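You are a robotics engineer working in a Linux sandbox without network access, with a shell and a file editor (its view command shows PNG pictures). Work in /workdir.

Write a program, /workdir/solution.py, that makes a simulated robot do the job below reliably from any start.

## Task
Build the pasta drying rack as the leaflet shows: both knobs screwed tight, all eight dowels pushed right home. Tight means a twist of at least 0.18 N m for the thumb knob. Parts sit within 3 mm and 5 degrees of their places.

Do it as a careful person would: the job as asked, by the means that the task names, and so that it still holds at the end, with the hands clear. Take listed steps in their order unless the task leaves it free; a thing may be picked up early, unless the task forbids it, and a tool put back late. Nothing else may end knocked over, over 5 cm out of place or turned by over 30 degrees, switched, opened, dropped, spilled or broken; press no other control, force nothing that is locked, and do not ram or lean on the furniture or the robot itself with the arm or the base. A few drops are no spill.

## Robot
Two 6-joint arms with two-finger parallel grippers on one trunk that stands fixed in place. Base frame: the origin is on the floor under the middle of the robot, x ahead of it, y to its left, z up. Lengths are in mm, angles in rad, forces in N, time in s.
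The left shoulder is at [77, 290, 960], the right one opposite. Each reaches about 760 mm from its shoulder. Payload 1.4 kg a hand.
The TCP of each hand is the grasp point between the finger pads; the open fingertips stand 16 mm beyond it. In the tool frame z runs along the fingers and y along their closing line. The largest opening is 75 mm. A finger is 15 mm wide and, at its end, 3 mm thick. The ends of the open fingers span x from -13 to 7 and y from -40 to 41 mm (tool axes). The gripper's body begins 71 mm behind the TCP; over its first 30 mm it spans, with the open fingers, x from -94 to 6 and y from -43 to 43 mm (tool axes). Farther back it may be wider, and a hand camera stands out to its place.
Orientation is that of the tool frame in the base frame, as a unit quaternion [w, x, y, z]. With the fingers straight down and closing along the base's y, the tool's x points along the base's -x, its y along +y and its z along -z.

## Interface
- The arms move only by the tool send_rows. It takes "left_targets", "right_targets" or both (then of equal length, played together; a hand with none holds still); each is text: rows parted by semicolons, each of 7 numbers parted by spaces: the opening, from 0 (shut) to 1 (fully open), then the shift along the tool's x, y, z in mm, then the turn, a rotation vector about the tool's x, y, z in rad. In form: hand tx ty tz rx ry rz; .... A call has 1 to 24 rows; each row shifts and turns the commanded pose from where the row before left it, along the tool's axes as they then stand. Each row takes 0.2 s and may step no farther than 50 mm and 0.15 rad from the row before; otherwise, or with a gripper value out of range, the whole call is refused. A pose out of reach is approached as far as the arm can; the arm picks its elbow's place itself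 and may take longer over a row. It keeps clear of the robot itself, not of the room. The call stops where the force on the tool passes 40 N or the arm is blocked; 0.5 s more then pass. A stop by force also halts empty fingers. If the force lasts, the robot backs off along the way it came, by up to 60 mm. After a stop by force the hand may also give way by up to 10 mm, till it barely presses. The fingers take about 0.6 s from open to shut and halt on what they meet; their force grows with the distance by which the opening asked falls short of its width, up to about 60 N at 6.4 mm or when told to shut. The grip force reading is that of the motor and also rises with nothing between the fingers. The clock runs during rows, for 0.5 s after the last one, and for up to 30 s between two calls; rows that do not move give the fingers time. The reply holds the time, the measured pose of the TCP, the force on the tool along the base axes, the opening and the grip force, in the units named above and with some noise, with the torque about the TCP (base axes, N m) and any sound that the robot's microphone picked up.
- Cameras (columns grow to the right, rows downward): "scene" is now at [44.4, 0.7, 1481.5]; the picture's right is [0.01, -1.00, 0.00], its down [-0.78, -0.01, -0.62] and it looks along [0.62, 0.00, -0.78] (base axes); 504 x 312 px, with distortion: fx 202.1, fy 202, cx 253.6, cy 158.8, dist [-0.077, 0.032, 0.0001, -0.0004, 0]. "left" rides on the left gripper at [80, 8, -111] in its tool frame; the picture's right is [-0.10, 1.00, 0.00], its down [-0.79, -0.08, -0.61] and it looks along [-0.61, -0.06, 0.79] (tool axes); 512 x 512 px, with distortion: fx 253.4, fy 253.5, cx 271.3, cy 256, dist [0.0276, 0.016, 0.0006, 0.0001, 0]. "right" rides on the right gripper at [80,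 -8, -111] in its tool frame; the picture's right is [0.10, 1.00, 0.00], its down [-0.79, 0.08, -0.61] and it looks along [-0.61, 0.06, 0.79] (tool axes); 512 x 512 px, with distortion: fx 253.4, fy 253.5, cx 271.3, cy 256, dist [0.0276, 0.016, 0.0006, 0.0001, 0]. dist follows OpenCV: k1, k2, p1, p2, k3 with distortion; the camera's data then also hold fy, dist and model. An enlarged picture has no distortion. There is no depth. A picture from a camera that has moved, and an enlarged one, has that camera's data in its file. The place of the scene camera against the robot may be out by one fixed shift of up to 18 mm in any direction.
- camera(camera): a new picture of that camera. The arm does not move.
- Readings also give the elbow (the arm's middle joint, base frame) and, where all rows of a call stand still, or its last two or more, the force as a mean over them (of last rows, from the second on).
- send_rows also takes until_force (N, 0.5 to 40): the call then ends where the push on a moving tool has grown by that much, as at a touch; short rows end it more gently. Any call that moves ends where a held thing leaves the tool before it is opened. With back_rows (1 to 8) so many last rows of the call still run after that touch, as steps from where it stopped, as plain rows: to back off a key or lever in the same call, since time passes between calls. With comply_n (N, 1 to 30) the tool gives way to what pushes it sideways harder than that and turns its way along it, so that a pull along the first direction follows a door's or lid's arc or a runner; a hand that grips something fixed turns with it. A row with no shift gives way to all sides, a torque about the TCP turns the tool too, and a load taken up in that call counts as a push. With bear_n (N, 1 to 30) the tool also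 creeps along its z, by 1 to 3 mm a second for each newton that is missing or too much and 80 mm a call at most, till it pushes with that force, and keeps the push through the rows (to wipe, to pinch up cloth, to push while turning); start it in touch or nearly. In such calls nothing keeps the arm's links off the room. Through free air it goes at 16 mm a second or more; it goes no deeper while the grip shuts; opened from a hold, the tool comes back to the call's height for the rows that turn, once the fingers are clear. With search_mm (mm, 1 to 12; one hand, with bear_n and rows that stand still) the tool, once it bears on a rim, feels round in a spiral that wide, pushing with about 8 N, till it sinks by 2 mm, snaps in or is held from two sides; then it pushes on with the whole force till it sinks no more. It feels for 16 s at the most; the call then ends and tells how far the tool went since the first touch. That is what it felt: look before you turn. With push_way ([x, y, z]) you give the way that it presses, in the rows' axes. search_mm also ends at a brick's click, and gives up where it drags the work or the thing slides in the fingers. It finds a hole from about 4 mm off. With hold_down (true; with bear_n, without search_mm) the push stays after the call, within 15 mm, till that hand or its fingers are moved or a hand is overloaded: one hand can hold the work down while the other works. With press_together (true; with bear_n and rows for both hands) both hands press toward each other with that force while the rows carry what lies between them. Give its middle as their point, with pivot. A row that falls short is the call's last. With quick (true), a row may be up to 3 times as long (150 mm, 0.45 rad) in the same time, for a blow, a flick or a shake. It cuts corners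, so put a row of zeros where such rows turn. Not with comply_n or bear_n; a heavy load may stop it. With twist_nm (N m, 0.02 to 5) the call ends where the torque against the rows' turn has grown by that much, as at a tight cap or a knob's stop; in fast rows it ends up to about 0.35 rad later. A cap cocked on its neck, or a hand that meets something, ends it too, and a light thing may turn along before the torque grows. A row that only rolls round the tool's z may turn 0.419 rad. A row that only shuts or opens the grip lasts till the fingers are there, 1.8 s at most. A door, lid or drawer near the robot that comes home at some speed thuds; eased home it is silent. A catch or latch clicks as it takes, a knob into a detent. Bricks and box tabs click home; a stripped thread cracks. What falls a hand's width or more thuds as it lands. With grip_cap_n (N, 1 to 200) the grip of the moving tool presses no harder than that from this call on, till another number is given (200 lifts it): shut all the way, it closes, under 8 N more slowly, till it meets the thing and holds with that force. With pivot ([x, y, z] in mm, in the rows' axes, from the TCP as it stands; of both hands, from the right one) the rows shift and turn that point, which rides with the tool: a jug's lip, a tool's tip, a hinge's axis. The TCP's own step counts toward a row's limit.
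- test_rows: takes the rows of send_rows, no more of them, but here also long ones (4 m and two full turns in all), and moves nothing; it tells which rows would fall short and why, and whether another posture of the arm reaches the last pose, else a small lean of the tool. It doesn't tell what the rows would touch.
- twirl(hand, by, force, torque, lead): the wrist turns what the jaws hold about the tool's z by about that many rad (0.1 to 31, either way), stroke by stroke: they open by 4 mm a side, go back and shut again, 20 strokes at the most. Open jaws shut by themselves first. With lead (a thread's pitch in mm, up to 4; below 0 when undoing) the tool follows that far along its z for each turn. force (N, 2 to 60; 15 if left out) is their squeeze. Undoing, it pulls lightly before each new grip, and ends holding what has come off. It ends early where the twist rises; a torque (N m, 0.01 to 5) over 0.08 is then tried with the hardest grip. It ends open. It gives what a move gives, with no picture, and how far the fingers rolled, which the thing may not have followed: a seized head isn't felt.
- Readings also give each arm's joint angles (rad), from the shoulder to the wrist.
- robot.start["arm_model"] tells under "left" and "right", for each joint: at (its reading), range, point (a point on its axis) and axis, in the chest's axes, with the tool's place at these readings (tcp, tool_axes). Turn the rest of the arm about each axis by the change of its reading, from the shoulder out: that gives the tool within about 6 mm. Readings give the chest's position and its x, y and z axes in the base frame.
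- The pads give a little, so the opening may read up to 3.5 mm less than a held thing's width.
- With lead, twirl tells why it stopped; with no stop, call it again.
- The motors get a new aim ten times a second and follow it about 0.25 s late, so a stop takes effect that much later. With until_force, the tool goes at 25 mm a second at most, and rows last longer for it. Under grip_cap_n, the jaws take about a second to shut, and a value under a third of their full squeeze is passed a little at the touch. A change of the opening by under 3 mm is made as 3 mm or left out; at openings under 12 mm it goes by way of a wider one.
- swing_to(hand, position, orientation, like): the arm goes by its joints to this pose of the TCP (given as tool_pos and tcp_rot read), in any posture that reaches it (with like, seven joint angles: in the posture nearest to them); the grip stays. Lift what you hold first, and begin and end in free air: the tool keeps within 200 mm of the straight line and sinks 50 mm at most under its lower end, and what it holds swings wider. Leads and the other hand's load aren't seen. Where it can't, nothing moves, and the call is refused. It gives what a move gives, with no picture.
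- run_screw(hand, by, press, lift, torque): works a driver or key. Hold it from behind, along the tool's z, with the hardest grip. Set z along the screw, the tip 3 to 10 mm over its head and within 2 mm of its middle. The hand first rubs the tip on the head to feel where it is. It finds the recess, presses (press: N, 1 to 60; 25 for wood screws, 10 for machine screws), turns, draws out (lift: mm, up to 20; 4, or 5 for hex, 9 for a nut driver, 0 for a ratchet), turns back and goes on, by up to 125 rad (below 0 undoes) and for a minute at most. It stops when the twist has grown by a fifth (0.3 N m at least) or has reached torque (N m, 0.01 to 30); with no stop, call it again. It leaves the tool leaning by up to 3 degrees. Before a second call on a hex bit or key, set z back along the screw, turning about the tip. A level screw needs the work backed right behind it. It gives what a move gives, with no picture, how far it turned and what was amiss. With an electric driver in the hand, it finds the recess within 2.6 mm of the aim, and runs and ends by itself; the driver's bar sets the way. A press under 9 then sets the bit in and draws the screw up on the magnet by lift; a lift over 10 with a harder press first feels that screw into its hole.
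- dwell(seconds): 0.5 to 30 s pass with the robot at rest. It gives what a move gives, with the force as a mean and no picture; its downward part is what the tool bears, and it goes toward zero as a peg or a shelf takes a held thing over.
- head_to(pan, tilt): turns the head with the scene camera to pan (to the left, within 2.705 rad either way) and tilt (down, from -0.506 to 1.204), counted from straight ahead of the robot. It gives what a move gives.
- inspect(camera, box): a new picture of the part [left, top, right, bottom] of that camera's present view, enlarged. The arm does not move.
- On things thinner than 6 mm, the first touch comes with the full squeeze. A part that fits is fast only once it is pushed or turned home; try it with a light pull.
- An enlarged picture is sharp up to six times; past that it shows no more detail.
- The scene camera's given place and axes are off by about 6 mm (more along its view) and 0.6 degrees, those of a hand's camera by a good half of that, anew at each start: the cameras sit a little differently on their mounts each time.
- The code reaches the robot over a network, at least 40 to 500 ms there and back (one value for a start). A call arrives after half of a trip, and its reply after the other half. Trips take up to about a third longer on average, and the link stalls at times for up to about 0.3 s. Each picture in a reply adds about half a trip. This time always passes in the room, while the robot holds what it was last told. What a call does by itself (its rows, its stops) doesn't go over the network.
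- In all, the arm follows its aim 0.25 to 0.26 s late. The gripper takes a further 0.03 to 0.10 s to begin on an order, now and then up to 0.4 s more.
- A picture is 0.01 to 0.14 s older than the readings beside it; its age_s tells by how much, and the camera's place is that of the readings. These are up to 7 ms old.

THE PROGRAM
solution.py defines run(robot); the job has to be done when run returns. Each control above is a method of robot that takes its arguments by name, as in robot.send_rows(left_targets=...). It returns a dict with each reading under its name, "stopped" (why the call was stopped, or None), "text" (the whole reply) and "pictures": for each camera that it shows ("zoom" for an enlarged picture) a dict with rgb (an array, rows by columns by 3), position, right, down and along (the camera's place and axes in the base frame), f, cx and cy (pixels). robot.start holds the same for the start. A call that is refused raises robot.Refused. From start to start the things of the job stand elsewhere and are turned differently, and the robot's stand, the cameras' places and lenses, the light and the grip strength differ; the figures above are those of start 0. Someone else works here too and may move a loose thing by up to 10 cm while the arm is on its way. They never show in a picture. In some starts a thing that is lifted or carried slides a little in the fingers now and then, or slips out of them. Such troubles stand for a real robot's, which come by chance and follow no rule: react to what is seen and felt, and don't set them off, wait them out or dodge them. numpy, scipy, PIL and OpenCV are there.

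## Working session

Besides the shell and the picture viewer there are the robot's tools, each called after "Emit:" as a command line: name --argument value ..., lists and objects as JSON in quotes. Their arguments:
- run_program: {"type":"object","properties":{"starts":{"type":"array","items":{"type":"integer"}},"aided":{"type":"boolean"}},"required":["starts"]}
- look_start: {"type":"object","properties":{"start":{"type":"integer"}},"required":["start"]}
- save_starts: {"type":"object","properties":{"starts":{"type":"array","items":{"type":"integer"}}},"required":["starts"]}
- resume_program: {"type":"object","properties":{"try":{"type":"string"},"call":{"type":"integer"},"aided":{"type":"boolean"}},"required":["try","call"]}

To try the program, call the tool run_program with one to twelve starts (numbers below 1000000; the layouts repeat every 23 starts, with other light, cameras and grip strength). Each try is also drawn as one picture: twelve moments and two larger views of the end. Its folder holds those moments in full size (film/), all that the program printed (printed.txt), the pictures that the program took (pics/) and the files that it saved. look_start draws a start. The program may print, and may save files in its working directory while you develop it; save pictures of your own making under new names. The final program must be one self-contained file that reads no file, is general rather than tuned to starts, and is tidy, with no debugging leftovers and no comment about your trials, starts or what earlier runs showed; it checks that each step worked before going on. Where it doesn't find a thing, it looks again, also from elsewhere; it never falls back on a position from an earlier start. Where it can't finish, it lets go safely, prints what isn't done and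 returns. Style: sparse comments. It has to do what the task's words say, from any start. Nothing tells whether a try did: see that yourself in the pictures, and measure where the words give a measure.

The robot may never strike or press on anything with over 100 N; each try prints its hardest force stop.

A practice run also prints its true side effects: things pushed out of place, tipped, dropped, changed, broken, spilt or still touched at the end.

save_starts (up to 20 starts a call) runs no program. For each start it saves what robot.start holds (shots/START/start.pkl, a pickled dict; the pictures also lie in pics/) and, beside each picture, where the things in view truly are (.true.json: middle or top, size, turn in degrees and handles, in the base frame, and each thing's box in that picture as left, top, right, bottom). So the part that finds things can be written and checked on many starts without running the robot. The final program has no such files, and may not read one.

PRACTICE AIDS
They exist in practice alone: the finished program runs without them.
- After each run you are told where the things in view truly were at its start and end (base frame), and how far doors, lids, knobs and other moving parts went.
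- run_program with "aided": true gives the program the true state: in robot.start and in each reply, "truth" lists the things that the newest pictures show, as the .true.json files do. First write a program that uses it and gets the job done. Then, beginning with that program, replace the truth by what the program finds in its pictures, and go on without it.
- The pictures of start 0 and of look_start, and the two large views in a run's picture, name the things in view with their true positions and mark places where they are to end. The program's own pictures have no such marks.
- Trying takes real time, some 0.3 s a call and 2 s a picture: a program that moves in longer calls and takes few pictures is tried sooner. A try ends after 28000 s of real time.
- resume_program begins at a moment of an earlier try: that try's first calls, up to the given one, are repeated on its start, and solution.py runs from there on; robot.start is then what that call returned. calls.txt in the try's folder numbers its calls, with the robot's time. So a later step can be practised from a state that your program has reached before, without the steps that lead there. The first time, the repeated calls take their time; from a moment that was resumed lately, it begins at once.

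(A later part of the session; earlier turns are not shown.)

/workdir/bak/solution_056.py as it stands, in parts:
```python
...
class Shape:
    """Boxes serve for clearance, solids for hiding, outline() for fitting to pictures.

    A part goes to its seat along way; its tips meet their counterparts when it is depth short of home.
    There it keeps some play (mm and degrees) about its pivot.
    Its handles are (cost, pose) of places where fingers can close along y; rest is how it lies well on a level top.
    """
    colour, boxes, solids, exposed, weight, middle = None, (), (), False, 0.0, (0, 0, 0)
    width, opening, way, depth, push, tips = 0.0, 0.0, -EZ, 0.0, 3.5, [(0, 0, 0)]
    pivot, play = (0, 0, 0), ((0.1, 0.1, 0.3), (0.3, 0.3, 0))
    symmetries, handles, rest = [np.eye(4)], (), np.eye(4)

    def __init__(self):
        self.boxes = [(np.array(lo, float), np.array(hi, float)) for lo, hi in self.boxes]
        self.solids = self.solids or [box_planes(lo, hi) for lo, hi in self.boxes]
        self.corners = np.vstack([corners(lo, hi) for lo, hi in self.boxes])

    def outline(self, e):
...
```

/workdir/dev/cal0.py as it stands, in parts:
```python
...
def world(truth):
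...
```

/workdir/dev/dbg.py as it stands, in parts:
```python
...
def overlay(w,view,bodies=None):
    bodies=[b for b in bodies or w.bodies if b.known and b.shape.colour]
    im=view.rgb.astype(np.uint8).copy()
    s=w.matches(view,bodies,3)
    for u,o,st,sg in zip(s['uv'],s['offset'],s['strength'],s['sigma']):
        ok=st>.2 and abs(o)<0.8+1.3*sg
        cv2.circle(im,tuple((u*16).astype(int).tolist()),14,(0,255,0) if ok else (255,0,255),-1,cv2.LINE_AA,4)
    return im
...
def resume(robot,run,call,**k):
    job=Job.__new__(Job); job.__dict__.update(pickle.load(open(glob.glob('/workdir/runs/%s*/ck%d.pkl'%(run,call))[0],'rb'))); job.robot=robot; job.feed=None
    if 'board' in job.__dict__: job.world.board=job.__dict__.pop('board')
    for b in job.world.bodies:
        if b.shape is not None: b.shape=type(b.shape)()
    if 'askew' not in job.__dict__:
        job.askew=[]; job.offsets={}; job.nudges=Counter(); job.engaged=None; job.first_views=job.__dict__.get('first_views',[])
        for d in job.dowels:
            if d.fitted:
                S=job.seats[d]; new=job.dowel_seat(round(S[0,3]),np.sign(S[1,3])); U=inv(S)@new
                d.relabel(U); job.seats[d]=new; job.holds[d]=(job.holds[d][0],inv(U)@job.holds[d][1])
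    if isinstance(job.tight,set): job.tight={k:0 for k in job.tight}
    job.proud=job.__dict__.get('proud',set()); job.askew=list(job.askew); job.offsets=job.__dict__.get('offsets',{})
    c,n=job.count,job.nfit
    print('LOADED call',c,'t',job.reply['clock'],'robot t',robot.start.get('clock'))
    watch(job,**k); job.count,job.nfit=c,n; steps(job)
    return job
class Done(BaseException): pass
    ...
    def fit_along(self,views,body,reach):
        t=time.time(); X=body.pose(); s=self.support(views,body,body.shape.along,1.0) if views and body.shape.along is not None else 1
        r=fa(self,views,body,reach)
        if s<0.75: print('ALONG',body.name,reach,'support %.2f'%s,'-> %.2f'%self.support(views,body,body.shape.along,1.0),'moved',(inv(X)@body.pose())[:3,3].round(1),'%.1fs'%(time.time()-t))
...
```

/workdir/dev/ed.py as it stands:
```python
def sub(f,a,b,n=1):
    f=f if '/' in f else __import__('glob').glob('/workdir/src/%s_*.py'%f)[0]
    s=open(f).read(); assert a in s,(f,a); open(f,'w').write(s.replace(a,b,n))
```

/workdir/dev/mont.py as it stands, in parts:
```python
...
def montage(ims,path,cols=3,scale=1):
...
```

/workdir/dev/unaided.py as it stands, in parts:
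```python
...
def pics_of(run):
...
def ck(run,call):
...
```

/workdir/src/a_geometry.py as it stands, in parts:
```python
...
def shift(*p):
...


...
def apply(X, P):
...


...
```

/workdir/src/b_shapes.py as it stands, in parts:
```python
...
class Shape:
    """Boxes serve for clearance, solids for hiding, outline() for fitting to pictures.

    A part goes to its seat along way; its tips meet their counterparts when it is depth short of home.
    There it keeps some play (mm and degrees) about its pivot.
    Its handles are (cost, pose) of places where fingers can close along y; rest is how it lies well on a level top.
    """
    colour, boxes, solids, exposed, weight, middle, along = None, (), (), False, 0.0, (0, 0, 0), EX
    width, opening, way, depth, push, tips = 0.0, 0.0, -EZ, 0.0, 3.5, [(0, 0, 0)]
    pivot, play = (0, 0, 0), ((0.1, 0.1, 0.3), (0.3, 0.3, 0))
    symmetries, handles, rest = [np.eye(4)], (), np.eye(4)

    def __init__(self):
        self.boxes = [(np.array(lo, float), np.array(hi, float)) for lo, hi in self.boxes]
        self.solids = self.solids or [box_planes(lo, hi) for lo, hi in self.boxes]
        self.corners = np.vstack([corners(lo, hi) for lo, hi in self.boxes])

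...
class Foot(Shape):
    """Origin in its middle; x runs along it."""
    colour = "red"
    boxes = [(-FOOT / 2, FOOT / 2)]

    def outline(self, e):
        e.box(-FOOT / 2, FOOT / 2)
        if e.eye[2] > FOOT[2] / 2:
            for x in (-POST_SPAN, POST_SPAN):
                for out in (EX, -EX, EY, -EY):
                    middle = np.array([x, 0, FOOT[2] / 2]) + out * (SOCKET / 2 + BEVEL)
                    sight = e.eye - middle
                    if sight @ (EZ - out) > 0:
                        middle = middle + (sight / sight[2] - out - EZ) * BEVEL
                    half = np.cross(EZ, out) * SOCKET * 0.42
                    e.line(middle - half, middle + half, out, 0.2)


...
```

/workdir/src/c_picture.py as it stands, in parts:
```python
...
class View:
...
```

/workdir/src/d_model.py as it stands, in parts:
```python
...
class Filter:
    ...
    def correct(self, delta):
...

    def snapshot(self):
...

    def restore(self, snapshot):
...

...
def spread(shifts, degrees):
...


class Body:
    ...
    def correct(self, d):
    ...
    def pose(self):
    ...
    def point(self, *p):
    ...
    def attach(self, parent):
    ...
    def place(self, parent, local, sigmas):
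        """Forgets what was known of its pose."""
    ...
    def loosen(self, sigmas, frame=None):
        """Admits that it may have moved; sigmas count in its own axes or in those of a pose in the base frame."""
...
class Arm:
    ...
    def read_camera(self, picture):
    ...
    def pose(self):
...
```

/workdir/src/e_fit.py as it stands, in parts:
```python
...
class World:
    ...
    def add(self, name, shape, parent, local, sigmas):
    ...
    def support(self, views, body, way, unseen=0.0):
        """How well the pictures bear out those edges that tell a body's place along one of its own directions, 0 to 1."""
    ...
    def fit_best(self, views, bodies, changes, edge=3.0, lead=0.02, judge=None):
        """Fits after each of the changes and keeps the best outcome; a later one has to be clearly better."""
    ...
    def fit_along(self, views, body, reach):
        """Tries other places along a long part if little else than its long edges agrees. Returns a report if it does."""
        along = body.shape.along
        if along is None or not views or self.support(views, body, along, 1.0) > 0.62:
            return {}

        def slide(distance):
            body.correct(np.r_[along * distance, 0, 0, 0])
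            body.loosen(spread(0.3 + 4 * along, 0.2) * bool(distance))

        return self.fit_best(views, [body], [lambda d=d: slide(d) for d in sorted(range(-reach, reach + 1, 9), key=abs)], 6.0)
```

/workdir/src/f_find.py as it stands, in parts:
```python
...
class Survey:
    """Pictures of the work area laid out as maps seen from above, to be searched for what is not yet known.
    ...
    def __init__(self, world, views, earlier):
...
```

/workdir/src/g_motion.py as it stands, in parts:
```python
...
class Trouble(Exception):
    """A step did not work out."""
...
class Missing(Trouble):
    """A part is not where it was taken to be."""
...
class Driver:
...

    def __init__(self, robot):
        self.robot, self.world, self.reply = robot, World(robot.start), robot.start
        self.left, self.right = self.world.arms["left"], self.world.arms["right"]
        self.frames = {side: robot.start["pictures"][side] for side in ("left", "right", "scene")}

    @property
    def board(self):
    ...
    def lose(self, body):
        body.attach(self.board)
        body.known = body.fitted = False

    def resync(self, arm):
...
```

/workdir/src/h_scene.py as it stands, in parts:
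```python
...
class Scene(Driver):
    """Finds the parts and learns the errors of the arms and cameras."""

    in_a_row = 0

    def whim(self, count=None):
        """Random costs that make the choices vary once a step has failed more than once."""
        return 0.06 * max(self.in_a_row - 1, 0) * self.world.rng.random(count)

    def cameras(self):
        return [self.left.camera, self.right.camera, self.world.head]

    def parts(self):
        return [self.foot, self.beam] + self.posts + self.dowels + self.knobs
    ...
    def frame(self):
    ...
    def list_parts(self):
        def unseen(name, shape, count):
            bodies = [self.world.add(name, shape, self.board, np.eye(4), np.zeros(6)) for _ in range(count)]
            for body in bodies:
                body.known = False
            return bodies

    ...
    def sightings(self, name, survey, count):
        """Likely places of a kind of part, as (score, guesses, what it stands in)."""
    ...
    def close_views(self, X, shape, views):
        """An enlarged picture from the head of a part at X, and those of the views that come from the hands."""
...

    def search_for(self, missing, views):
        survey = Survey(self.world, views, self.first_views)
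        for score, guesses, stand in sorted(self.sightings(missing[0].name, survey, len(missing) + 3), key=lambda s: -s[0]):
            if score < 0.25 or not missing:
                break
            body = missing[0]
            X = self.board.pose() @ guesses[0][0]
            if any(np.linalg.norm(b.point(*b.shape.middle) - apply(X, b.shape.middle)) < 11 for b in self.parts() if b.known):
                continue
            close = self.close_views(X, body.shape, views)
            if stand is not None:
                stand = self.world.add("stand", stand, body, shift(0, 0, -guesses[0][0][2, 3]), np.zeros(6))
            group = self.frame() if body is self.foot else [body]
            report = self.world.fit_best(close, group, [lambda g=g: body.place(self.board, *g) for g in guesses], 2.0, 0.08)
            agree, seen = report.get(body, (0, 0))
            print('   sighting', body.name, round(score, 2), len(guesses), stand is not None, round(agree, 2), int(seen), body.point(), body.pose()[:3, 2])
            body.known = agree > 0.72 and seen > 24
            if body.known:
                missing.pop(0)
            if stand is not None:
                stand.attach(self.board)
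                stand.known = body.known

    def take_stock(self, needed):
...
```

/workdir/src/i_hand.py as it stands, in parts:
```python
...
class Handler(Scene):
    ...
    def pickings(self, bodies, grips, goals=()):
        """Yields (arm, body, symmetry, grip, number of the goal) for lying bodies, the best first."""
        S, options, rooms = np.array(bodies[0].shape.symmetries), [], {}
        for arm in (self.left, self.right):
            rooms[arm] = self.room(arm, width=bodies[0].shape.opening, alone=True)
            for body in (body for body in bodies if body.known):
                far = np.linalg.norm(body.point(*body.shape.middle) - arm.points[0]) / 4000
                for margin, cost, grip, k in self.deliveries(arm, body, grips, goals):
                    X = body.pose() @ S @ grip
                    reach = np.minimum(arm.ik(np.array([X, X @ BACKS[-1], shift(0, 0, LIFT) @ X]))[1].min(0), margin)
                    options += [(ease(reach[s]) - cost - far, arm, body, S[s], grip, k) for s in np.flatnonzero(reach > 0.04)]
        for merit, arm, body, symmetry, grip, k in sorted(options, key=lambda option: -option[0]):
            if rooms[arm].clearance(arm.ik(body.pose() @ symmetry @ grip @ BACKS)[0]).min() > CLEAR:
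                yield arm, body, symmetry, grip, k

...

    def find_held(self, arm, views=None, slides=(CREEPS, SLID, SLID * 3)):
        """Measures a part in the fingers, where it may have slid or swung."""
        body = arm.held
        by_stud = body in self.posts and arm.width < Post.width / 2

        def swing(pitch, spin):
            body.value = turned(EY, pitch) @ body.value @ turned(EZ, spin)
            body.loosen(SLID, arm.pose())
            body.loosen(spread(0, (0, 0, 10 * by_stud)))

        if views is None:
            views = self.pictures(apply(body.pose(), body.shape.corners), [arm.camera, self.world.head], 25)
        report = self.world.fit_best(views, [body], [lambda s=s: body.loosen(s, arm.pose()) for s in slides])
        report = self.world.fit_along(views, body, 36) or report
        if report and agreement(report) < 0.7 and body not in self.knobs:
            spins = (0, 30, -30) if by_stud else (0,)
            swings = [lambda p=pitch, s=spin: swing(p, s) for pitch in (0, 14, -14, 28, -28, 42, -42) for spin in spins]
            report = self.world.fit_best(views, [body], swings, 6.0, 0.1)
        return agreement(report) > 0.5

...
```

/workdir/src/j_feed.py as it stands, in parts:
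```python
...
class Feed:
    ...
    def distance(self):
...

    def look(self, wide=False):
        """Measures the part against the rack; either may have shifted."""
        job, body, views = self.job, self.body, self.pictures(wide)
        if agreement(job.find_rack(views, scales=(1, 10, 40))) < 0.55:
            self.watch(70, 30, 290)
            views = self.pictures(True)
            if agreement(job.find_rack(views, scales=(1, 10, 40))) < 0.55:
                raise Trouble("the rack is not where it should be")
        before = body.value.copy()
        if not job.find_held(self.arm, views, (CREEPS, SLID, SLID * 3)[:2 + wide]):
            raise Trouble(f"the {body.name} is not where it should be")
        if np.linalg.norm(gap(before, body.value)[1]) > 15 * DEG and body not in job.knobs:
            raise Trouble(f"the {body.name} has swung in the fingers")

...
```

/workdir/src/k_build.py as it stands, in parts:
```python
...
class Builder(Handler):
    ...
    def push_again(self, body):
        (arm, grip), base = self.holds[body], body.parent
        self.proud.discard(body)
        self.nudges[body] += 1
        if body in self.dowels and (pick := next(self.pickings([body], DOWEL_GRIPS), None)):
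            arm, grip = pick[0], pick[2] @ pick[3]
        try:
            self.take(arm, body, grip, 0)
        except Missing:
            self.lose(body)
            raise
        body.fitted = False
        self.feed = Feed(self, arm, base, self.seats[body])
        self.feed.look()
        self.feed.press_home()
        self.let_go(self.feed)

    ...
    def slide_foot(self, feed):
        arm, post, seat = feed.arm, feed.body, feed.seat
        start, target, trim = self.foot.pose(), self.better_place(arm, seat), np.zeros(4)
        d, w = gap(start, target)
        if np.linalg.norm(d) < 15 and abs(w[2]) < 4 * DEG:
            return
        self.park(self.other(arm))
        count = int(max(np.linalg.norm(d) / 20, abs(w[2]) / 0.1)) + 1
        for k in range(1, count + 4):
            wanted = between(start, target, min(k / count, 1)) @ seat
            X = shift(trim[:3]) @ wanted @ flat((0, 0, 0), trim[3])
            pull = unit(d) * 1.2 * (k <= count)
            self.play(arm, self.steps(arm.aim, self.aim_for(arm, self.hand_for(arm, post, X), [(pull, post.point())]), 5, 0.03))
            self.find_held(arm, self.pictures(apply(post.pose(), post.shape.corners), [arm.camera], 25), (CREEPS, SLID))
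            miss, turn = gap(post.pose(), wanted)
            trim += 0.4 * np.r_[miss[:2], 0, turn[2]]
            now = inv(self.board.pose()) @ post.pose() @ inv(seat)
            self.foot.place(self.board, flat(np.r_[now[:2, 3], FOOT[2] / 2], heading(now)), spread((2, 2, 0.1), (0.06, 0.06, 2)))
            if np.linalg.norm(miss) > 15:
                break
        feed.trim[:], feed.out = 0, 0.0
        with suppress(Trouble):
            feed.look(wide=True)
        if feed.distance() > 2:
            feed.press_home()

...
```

View /workdir/pics/m.png

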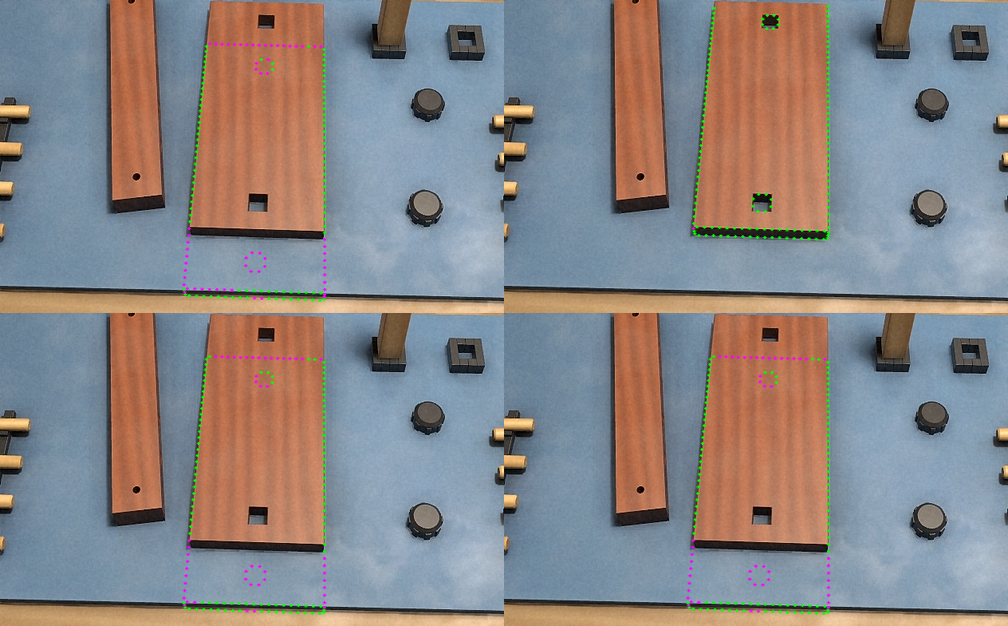

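```bash
cd /workdir; cat > /tmp/t.py <<'E'
import sys; sys.path.insert(0,'/workdir/dev')
from unaided import *
get=pics_of('075_start495'); job=ck('076_start495',78); w=job.world
def views(calls,cams):
    out=[]
    for c,cam in zip(calls,cams):
        p=get(c)
        if cam.parent is not None:
            a=cam.parent; a.read_camera(p); a.aim=a.read_pose; a.cached=None
        out.append(View(p,cam))
    return out
R,L,H=job.right.camera,job.left.camera,w.head
post=min(job.posts,key=lambda p:p.point()[1]); job.right.width=22; job.left.width=75
V=views((170,171,172,173),(H,R,R,L))
seat=shift(POST_SPAN,0,POST_SEAT)
job.foot.loosen(NUDGED*20)
post.place(job.right,inv(job.right.pose())@job.foot.pose()@seat,spread(3,2)); job.right.held=post
for k in range(2):
    print(w.fit(V,[job.foot]).values(), w.fit(V,[post]).values())
off=lambda:(inv(job.foot.pose()@seat)@post.pose())[:3,3]
print(off(),'support',w.support(V,post,EZ,1.0))
ims=[overlay(w,v,[post]) for v in V]
s0=w.filter.snapshot()
for d in (-27,-18,-9,0,9,18):
    w.filter.restore(s0); post.correct(np.r_[EZ*d,0,0,0]); post.loosen(spread(.3+4*EZ,.2)*bool(d))
    a,n=w.fit(V,[post])[post]; print(d,off(),'agree %.2f seen %.0f merit %.1f support %.2f'%(a,n,(a-.5)*n,w.support(V,post,EZ)))
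    if d==-18: ims+=[overlay(w,v,[post]) for v in V]
montage([ims[k] for k in (1,3,5,7)],'m.png',2,1.0)
E
python3 /tmp/t.py; grep -h "^ALONG" runs/0[5-7]*/log.txt | awk '{print $2,$3,$5,$7,$9,$10,$11,$12,$13}' | sort | awk '!s[$0]++' | head -70
```

```text
dict_values([(np.float64(0.9846185510897196), np.float64(188.08656371841897))]) dict_values([(np.float64(0.9611000467730102), np.float64(484.86474910342866))])
dict_values([(np.float64(0.9925175261656222), np.float64(188.35632743640434))]) dict_values([(np.float64(0.9610444689354911), np.float64(484.6697783099632))])
[-0.28  0.06  0.49] support 0.6680526028067391
-27 [ -0.05   0.2  -27.2 ] agree 0.96 seen 457 merit 212.5 support 0.43
-18 [ -0.07   0.12 -19.44] agree 0.97 seen 459 merit 213.2 support 0.71
-9 [-0.16  0.09 -8.56] agree 0.98 seen 448 merit 214.3 support 0.00
0 [-0.27  0.05  0.48] agree 0.96 seen 485 merit 223.5 support 0.64
9 [-0.26 -0.04  9.88] agree 0.89 seen 503 merit 195.3 support 0.32
18 [-0.27 -0.06 15.17] agree 0.86 seen 503 merit 178.8 support 0.29
beam 36 0.50 0.92 [-0.3 -0.2 -0. ] 16.2s
dowel 36 0.04 0.99 [19.4 0. -0.1] 0.9s 
dowel 36 0.15 0.15 [-0. 0. 0.] 1.4s 
dowel 36 0.20 0.20 [-0.1 -0. 0.1] 1.4s 
dowel 36 0.23 1.00 [19.2 -0.1 0.2] 3.4s 
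dowel 36 0.29 0.28 [ 0. -0. 0.2] 7.4s
dowel 36 0.52 0.61 [ 0.1 -0. -0.1] 1.9s
dowel 36 0.61 0.61 [-0. 0. 0.1] 3.4s 
dowel 36 0.73 0.73 [0. 0. 0.] 0.3s 
dowel 36 0.75 0.75 [0. 0. 0.] 0.1s 
dowel 99 0.09 0.09 [-0. 0. -0.] 9.6s 
dowel 99 0.13 0.49 [19.8 -0.2 -1.3] 3.7s 
dowel 99 0.14 0.14 [ 0. -0. 0.] 8.4s
dowel 99 0.17 0.16 [12.4 -0. 0. ] 7.3s
dowel 99 0.21 0.18 [0. 0. 0.] 8.8s 
dowel 99 0.23 0.23 [ 0. -0. -0.] 8.7s
dowel 99 0.23 0.23 [-0. -0. -0.] 5.9s 
dowel 99 0.28 0.26 [-0. -0. -0.] 11.7s 
dowel 99 0.29 0.28 [-0. -0. 0.] 7.8s 
dowel 99 0.40 0.40 [-0. -0. 0.] 5.0s 
dowel 99 0.43 0.43 [ 0. -0. -0.] 2.2s
dowel 99 0.44 0.44 [ 0. -0. -0.] 1.7s
dowel 99 0.44 0.44 [ 0. -0. -0.] 4.3s
dowel 99 0.44 0.44 [ 0. 0. -0.] 2.5s
dowel 99 0.44 0.44 [ 0. 0. -0.] 2.6s
dowel 99 0.44 0.44 [ 0. 0. -0.] 4.0s
dowel 99 0.44 0.44 [ 0.1 0. -0. ]
dowel 99 0.44 0.44 [-0. 0. -0.] 1.8s 
dowel 99 0.44 0.44 [-0. 0. -0.] 6.3s 
dowel 99 0.48 0.49 [-0.1 0. 0. ] 2.0s
dowel 99 0.49 0.46 [ 0. -0. 0.] 9.7s
dowel 99 0.49 0.48 [0. 0. 0.1] 2.3s 
dowel 99 0.50 0.50 [ 0. -0. -0.] 1.4s
dowel 99 0.50 0.50 [ 0. -0. -0.] 2.1s
dowel 99 0.50 0.50 [ 0. 0. -0.] 1.6s
dowel 99 0.50 0.50 [ 0. 0. -0.] 2.0s
dowel 99 0.50 0.50 [ 0. 0. -0.] 2.1s
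dowel 99 0.50 0.50 [ 0. 0. -0.] 2.7s
dowel 99 0.50 0.50 [ 0. 0. -0.] 3.6s
dowel 99 0.50 0.50 [ 0. 0. -0.] 5.1s
dowel 99 0.50 0.50 [ 0.1 0.1 -0.2] 1.9s
dowel 99 0.50 0.50 [-0. -0. -0.] 2.1s 
dowel 99 0.50 0.50 [-0. 0. -0.] 1.2s 
dowel 99 0.50 0.50 [-0. 0. -0.] 1.5s 
dowel 99 0.50 0.50 [-0. 0. -0.] 1.9s 
dowel 99 0.50 0.50 [-0. 0. -0.] 3.1s 
dowel 99 0.50 0.50 [-0. 0. -0.] 4.3s 
dowel 99 0.50 0.50 [-0. 0. -0.] 4.4s 
dowel 99 0.51 0.51 [ 0. -0. -0.] 3.4s
dowel 99 0.51 0.51 [ 0. -0. -0.] 4.2s
dowel 99 0.51 0.51 [ 0. 0. -0.] 1.1s
dowel 99 0.51 0.51 [ 0. 0. -0.] 1.2s
dowel 99 0.51 0.51 [ 0.1 0. -0. ]
dowel 99 0.51 0.51 [ 0.1 0. -0.1] 1.5s
dowel 99 0.51 0.51 [ 0.2 0. -0. ]
dowel 99 0.51 0.51 [-0. -0. -0.] 4.7s 
dowel 99 0.51 0.51 [-0. -0. -0.] 6.9s 
dowel 99 0.51 0.51 [-0. -0. 0.] 2.4s 
dowel 99 0.51 0.51 [-0. -0. 0.] 2.7s 
dowel 99 0.51 0.51 [-0. 0. -0.] 4.0s 
dowel 99 0.52 0.58 [ 0. 0. -0.] 2.2s
dowel 99 0.53 0.53 [-0. -0. -0.] 2.2s 
dowel 99 0.55 0.56 [ 0.4 0. -0. ]
dowel 99 0.55 0.93 [-0.5 0. -0. ] 1.2s
dowel 99 0.56 0.50 [ 0.2 -0. 0. ]
dowel 99 0.57 0.51 [ 0.1 0. -0. ]
dowel 99 0.57 0.57 [ 0.1 0. -0. ]
dowel 99 0.57 0.99 [-0. -0. -0.1] 5.7s 
dowel 99 0.59 0.59 [ 0.1 -0. 0. ]
dowel 99 0.59 0.61 [-0.1 0. 0. ] 2.5s
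```

View /workdir/pics/m.png

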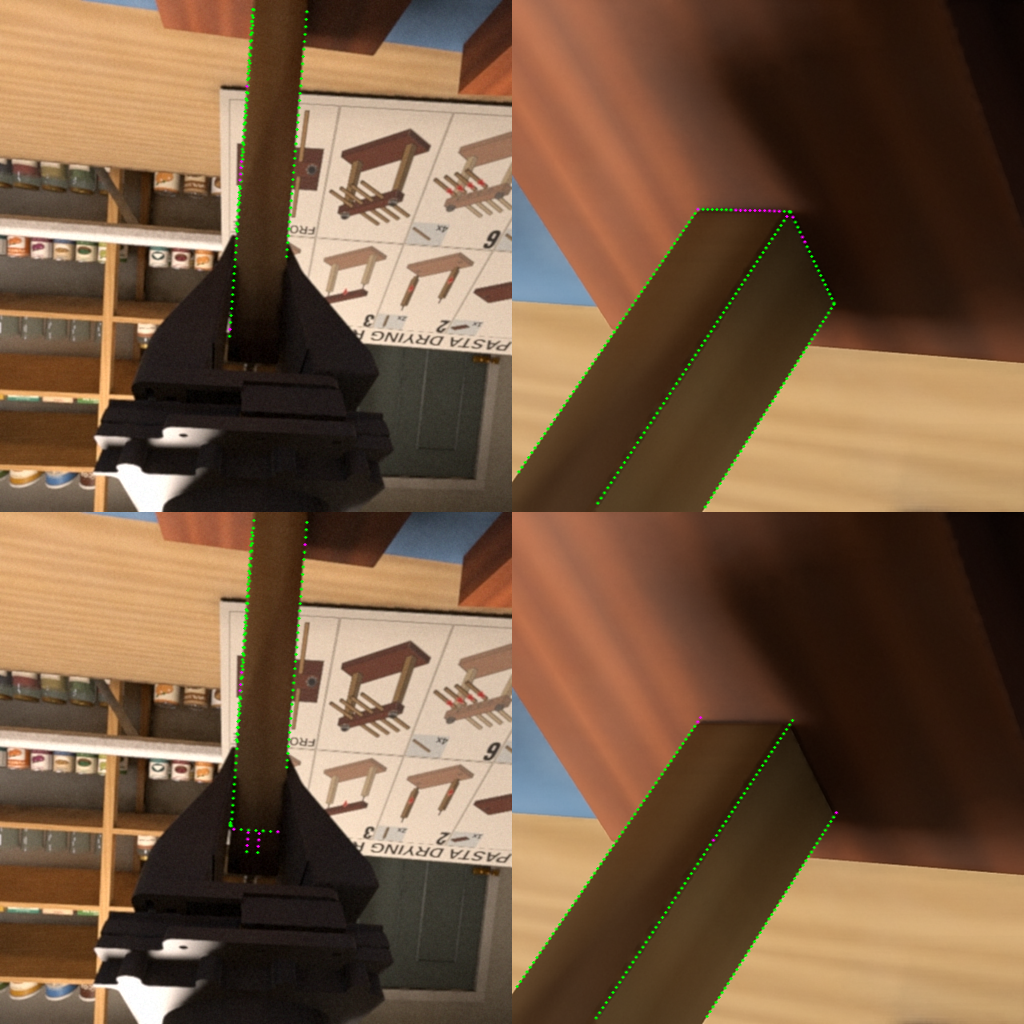

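```bash
cd /workdir; grep -h "sighting" runs/0[5-7]*/log.txt | awk '$6>0.6{printf "%s %.2f\n",$2,int($6*25)/25}' | sort | uniq -c | awk '{printf "%s:%s=%s  ",$2,$3,$1} END{print ""}'
cat > /tmp/e.py <<'E'
from ed import sub
sub('b','''    colour, boxes, solids, exposed, weight, middle, along = None, (), (), False, 0.0, (0, 0, 0), EX
''','''    colour, boxes, solids, exposed, weight, middle = None, (), (), False, 0.0, (0, 0, 0)
    along, crisp = EX, 0.62
''')
sub('b','''    There it keeps some play (mm and degrees) about its pivot.
''','''    There it keeps some play (mm and degrees) about its pivot.
    Of the edges that tell its place along its length, at least the share crisp should be found.
''')
sub('b','''    """Origin in its middle; x runs along it."""
    colour = "red"
''','''    """Origin in its middle; x runs along it."""
    colour, crisp = "red", 0.9
''')
sub('e','''self.support(views, body, along, 1.0) > 0.62:''','''self.support(views, body, along, 1.0) > body.shape.crisp:''')
sub('i','''slides=(CREEPS, SLID, SLID * 3)):''','''slides=(CREEPS, SLID, SLID * 3), reach=36):''')
sub('i','''        report = self.world.fit_along(views, body, 36) or report''','''        report = self.world.fit_along(views, body, reach) or report''')
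sub('k','''[arm.camera], 25), (CREEPS, SLID))
            miss, turn''','''[arm.camera], 25), (CREEPS, SLID), 0)
            miss, turn''')
sub('j','''        before = body.value.copy()
        if not job.find_held(self.arm, views, (CREEPS, SLID, SLID * 3)[:2 + wide]):
            raise Trouble(f"the {body.name} is not where it should be")
''','''        self.bottom_out()
        before, state = body.value.copy(), job.world.filter.snapshot()
        found = job.find_held(self.arm, views, (CREEPS, SLID, SLID * 3)[:2 + wide])
        if self.bottom_out():
            job.world.filter.restore(state)
            found = job.find_held(self.arm, views, (CREEPS,), 0)
        if not found:
            raise Trouble(f"the {body.name} is not where it should be")
''')
sub('j','''    def look(self, wide=False):''','''    def bottom_out(self):
        """A part cannot be deeper than home; if it seems so, it is taken to be there."""
        too_deep = self.shape.depth > 0 and self.distance() < -2.5
        if too_deep:
            print('   too deep', round(self.distance(), 1))
            self.body.correct(np.r_[self.shape.way * self.distance(), 0, 0, 0])
            self.body.loosen(spread(np.abs(self.shape.way), 0))
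        return too_deep

    def look(self, wide=False):''')
sub('h','''    def search_for(self, missing, views):
        survey = Survey(self.world, views, self.first_views)
        for score, guesses, stand in sorted(self.sightings(missing[0].name, survey, len(missing) + 3), key=lambda s: -s[0]):
            if score < 0.25 or not missing:
                break
            body = missing[0]
            X = self.board.pose() @ guesses[0][0]
            if any(np.linalg.norm(b.point(*b.shape.middle) - apply(X, b.shape.middle)) < 11 for b in self.parts() if b.known):
                continue
            close = self.close_views(X, body.shape, views)
            if stand is not None:
                stand = self.world.add("stand", stand, body, shift(0, 0, -guesses[0][0][2, 3]), np.zeros(6))
            group = self.frame() if body is self.foot else [body]
            report = self.world.fit_best(close, group, [lambda g=g: body.place(self.board, *g) for g in guesses], 2.0, 0.08)
            agree, seen = report.get(body, (0, 0))
            print('   sighting', body.name, round(score, 2), len(guesses), stand is not None, round(agree, 2), int(seen), body.point(), body.pose()[:3, 2])
            body.known = agree > 0.72 and seen > 24
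            if body.known:
                missing.pop(0)
            if stand is not None:
                stand.attach(self.board)
                stand.known = body.known
''','''    def try_sighting(self, body, views, guesses, stand, least):
        """How well a part fits a sighting, less for each time it was not found there; it stays there if that is enough."""
        X = self.board.pose() @ guesses[0][0]
        if any(np.linalg.norm(b.point(*b.shape.middle) - apply(X, b.shape.middle)) < 11 for b in self.parts() if b.known):
            return 0.0
        close = self.close_views(X, body.shape, views)
        if stand is not None:
            stand = self.world.add("stand", stand, body, shift(0, 0, -guesses[0][0][2, 3]), np.zeros(6))
        before, group = self.world.filter.snapshot(), self.frame() if body is self.foot else [body]
        report = self.world.fit_best(close, group, [lambda g=g: body.place(self.board, *g) for g in guesses], 2.0, 0.08)
        agree, seen = report.get(body, (0, 0))
        missed = sum(name == body.name and np.linalg.norm(point - body.point(*body.shape.middle)) < 30 for name, point in self.misses)
        merit = (agree - 0.05 * min(missed, 4)) * (seen > 24)
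        print('   sighting', body.name, least, len(guesses), stand is not None, round(agree, 2), int(seen), missed, body.point(), body.pose()[:3, 2])
        body.known = merit > least
        if not body.known:
            self.world.filter.restore(before)
        if stand is not None:
            stand.attach(self.board)
            stand.known = body.known
        return merit

    def search_for(self, missing, views):
        """Takes the sightings that fit very well, and then the best of the others."""
        found = self.sightings(missing[0].name, Survey(self.world, views, self.first_views), len(missing) + 3)
        for worth_trying, least in ((0.25, 0.86), (0.72, 0.72)):
            passed_over = []
            for score, *sighting in sorted(found, key=lambda one: -one[0]):
                if score > worth_trying and missing:
                    merit = self.try_sighting(missing[0], views, *sighting, least)
                    if missing[0].known:
                        missing.pop(0)
                    else:
                        passed_over.append((merit, *sighting))
            found = passed_over

    def not_there(self, body):
        self.misses.append((body.name, body.point(*body.shape.middle)))
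        body.known = body.fitted
''')
sub('h','''    in_a_row = 0

    def whim''','''    def __init__(self, robot):
        super().__init__(robot)
        self.misses, self.in_a_row = [], 0

    def whim''')
sub('i','''            body.known = body.fitted
            raise Missing(f"the {body.name} is not where it was")''','''            self.not_there(body)
            raise Missing(f"the {body.name} is not where it was")''')
sub('i','''        except Missing:
            body.known = body.fitted
            raise''','''        except Missing:
            self.not_there(body)
            raise''')
sub('i','''            for body in bodies:
                body.known = False
''','''            for body in (body for body in bodies if body.known):
                self.not_there(body)
''')
E
cd dev; python3 - < /tmp/e.py; sed -i "s/    job.proud=job.__dict__.get('proud',set());/    job.misses=job.__dict__.get('misses',[]); job.in_a_row=0; job.proud=job.__dict__.get('proud',set());/" dbg.py; cd ..; sed -n 1,39p src/f_find.py
```

```text
beam:0.60=4  beam:0.68=2  beam:0.72=6  beam:0.84=3  beam:0.88=23  beam:0.92=30  beam:0.96=42  beam:1.00=2  dowel:0.60=1  dowel:0.64=2  dowel:0.68=3  dowel:0.72=3  dowel:0.76=3  dowel:0.88=2  dowel:0.92=44  dowel:0.96=208  dowel:1.00=342  foot:0.80=2  foot:0.84=2  foot:0.96=22  foot:1.00=46  knob:0.60=3  knob:0.64=4  knob:0.68=1  knob:0.72=6  knob:0.76=3  knob:0.80=3  knob:0.84=3  knob:0.88=6  knob:0.92=32  knob:0.96=83  knob:1.00=20  post:0.60=1  post:0.96=140  post:1.00=5  
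from e_fit import *

CELL, UNSEEN = 2.0, 0.25


def patch(xs, ys, z):
    return [(x, y, z) for x in xs for y in ys]


def slab_pattern(length, width, z, clear=5.0):
    """Points on a flat top, and points on either side of it that should be of another colour."""
    xs, ys = np.linspace(3 - length / 2, length / 2 - 3, 9), np.linspace(3 - width / 2, width / 2 - 3, 3)
    ends = patch((-length / 2 - clear, length / 2 + clear), ys, z)
    return patch(xs, ys, z), [patch(xs, [side * (width / 2 + clear)], z) + ends for side in (-1, 1)]


def disc(radius, z, count=12):
    return [(radius * np.cos(t), radius * np.sin(t), z) for t in np.arange(count) * 2 * np.pi / count]


POST_PATTERN = [(x, 0, z) for x in (-9, 0) for z in (26, 38, 50, 62)], [[(0, y, z) for y in (-23, 23) for z in (26, 38, 50)]]
HOLDER_PATTERN = patch((-15,), (-12, 0, 12), 10) + patch((-8, 0), (-14, 14), 15)
REST_PATTERN = patch((-52, 52), (-17, -13, 13, 17), 11)
KNOB_PATTERN = disc(13, 10), [disc(24, 9)]
KNOB_TOP = disc(7, 16, 6)
UNDERSIDE_PATTERN = disc(7, 10, 6) + disc(11, 10), [disc(24, 9)]
HALF_TURN = np.arange(-90, 90, 3.0) * DEG


class Survey:
    """Pictures of the work area laid out as maps seen from above, to be searched for what is not yet known.

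    Besides the materials there is a map "new", of what has changed off the board since the earlier pictures.
    """

    def __init__(self, world, views, earlier):
        self.world, self.views, self.earlier, self.frame = world, views, earlier, world.board.pose()
        self.grid = np.stack(np.meshgrid(np.arange(-300, 330, CELL), np.arange(-540, 540, CELL), indexing="ij"), -1)
        self.shape, self.maps = self.grid.shape[:2], {}
```

```bash
cd /workdir; ls; ls src; wc -l src/*; cat src/l_*
```

```text
bak
ck
dev
pics
runs
shots
solution.py
src
start0
tab.py
__pycache__
a_geometry.py
b_shapes.py
c_picture.py
d_model.py
e_fit.py
f_find.py
g_motion.py
h_scene.py
i_hand.py
j_feed.py
k_build.py
l_run.py
      0 src/__pycache__
    142 src/a_geometry.py
    266 src/b_shapes.py
    102 src/c_picture.py
    334 src/d_model.py
    211 src/e_fit.py
    121 src/f_find.py
    270 src/g_motion.py
    310 src/h_scene.py
    312 src/i_hand.py
    225 src/j_feed.py
    413 src/k_build.py
     90 src/l_run.py
   2796 total
from k_build import *

# A picture that shows too little can also end in a numerical error.
SETBACKS = (Trouble, ValueError, LookupError, cv2.error)


class Job(Builder):
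    def prepare(self):
        self.park_both()
        self.find_work_board()
        self.list_parts()
        self.take_stock(lambda: True)
        for arm in (self.left, self.right):
            self.calibrate(arm)
        self.take_stock(lambda: all(body.known for body in self.parts()))

    def to_do(self):
        """The steps that are left, in the leaflet's order, as (words, method, arguments)."""
        steps = [(f"pushing a {body.name} home", self.confirm, (body,)) for body in self.rack() if body in self.unconfirmed]
        steps += [("a post", self.set_post, ()) for post in self.posts if not post.fitted]
        steps += [("the beam", self.set_beam, ())] * (not self.beam.fitted)
        steps += [("a knob", self.set_knob, (post,)) for post in sorted(self.posts, key=lambda post: -post.value[0, 3])
                  if not any(knob.parent is post for knob in self.tight)]
        filled = [self.seats[dowel][:2, 3] for dowel in self.dowels if dowel.fitted]
        steps += [(f"a dowel from the {words}", self.set_dowel, (x, side)) for words, side in (("left", 1), ("right", -1))
                  for x in HOLES if not any(at == x and y * side > 0 for at, y in filled)]
        steps += [("pushing a dowel home", self.push_again, (dowel,)) for dowel in self.dowels if dowel in self.proud]
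        steps += [(f"straightening a {body.name}", self.straighten, (body,)) for body in self.askew]
        return steps + [("a last look", self.look_over, ())] * (not self.looked_over)

    def free_hands(self):
        feed, engaged, self.feed, self.engaged = self.feed, self.engaged, None, None
        if feed is not None and feed.arm.held is feed.body and not feed.back_out():
            self.let_go(feed)
        if engaged is not None:
            self.draw_back(*engaged)

    def recover(self, afresh):
        self.free_hands()
        for arm in (self.left, self.right):
            if afresh and arm.held:
                self.lay_down(arm)
        self.park_both()
        self.reseat()
        self.take_stock(lambda: all(body.known for body in self.parts()))

    def build(self):
        in_all = 0
        while self.to_do():
            try:
                if self.in_a_row:
                    self.recover(self.in_a_row == 3)
                if not self.foot.known:
                    raise Trouble("the foot was not found")
                _, step, arguments = self.to_do()[0]
                step(*arguments)
                self.in_a_row = 0
            except SETBACKS as trouble:
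                print('TROUBLE', repr(trouble))
                self.in_a_row, in_all = self.in_a_row + 1, in_all + 1
                if self.in_a_row > 6 or in_all > 30:
                    raise
        self.park_both()

    def report(self):
        crooked = [body.name for body, offset in self.offsets.items() if abs(offset) > 2.2]
        print("The rack is built; the knobs took", " and ".join(f"{twist:.2f}" for twist in self.tight.values()), "N m.")
        if crooked:
            print("Not done: straightening a", " and a ".join(crooked))

    def stand_down(self):
        """Leaves things as safely as it can."""
        laying_down = [lambda arm=arm: arm.held and self.lay_down(arm) for arm in (self.left, self.right)]
        for action in (self.free_hands, *laying_down, self.park_both):
            try:
                action()
            except SETBACKS as trouble:
                print("While standing down:", trouble)


def run(robot):
    job = Job(robot)
    try:
        job.prepare()
        job.build()
        job.report()
    except SETBACKS as trouble:
        left = [words for words, _, _ in job.to_do()] if job.board else ["the whole rack"]
        print(f"Stopped because {trouble}. Not done: {', '.join(left) or 'moving the hands clear'}.")
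        job.stand_down()wc: src/__pycache__: Is a directory
```

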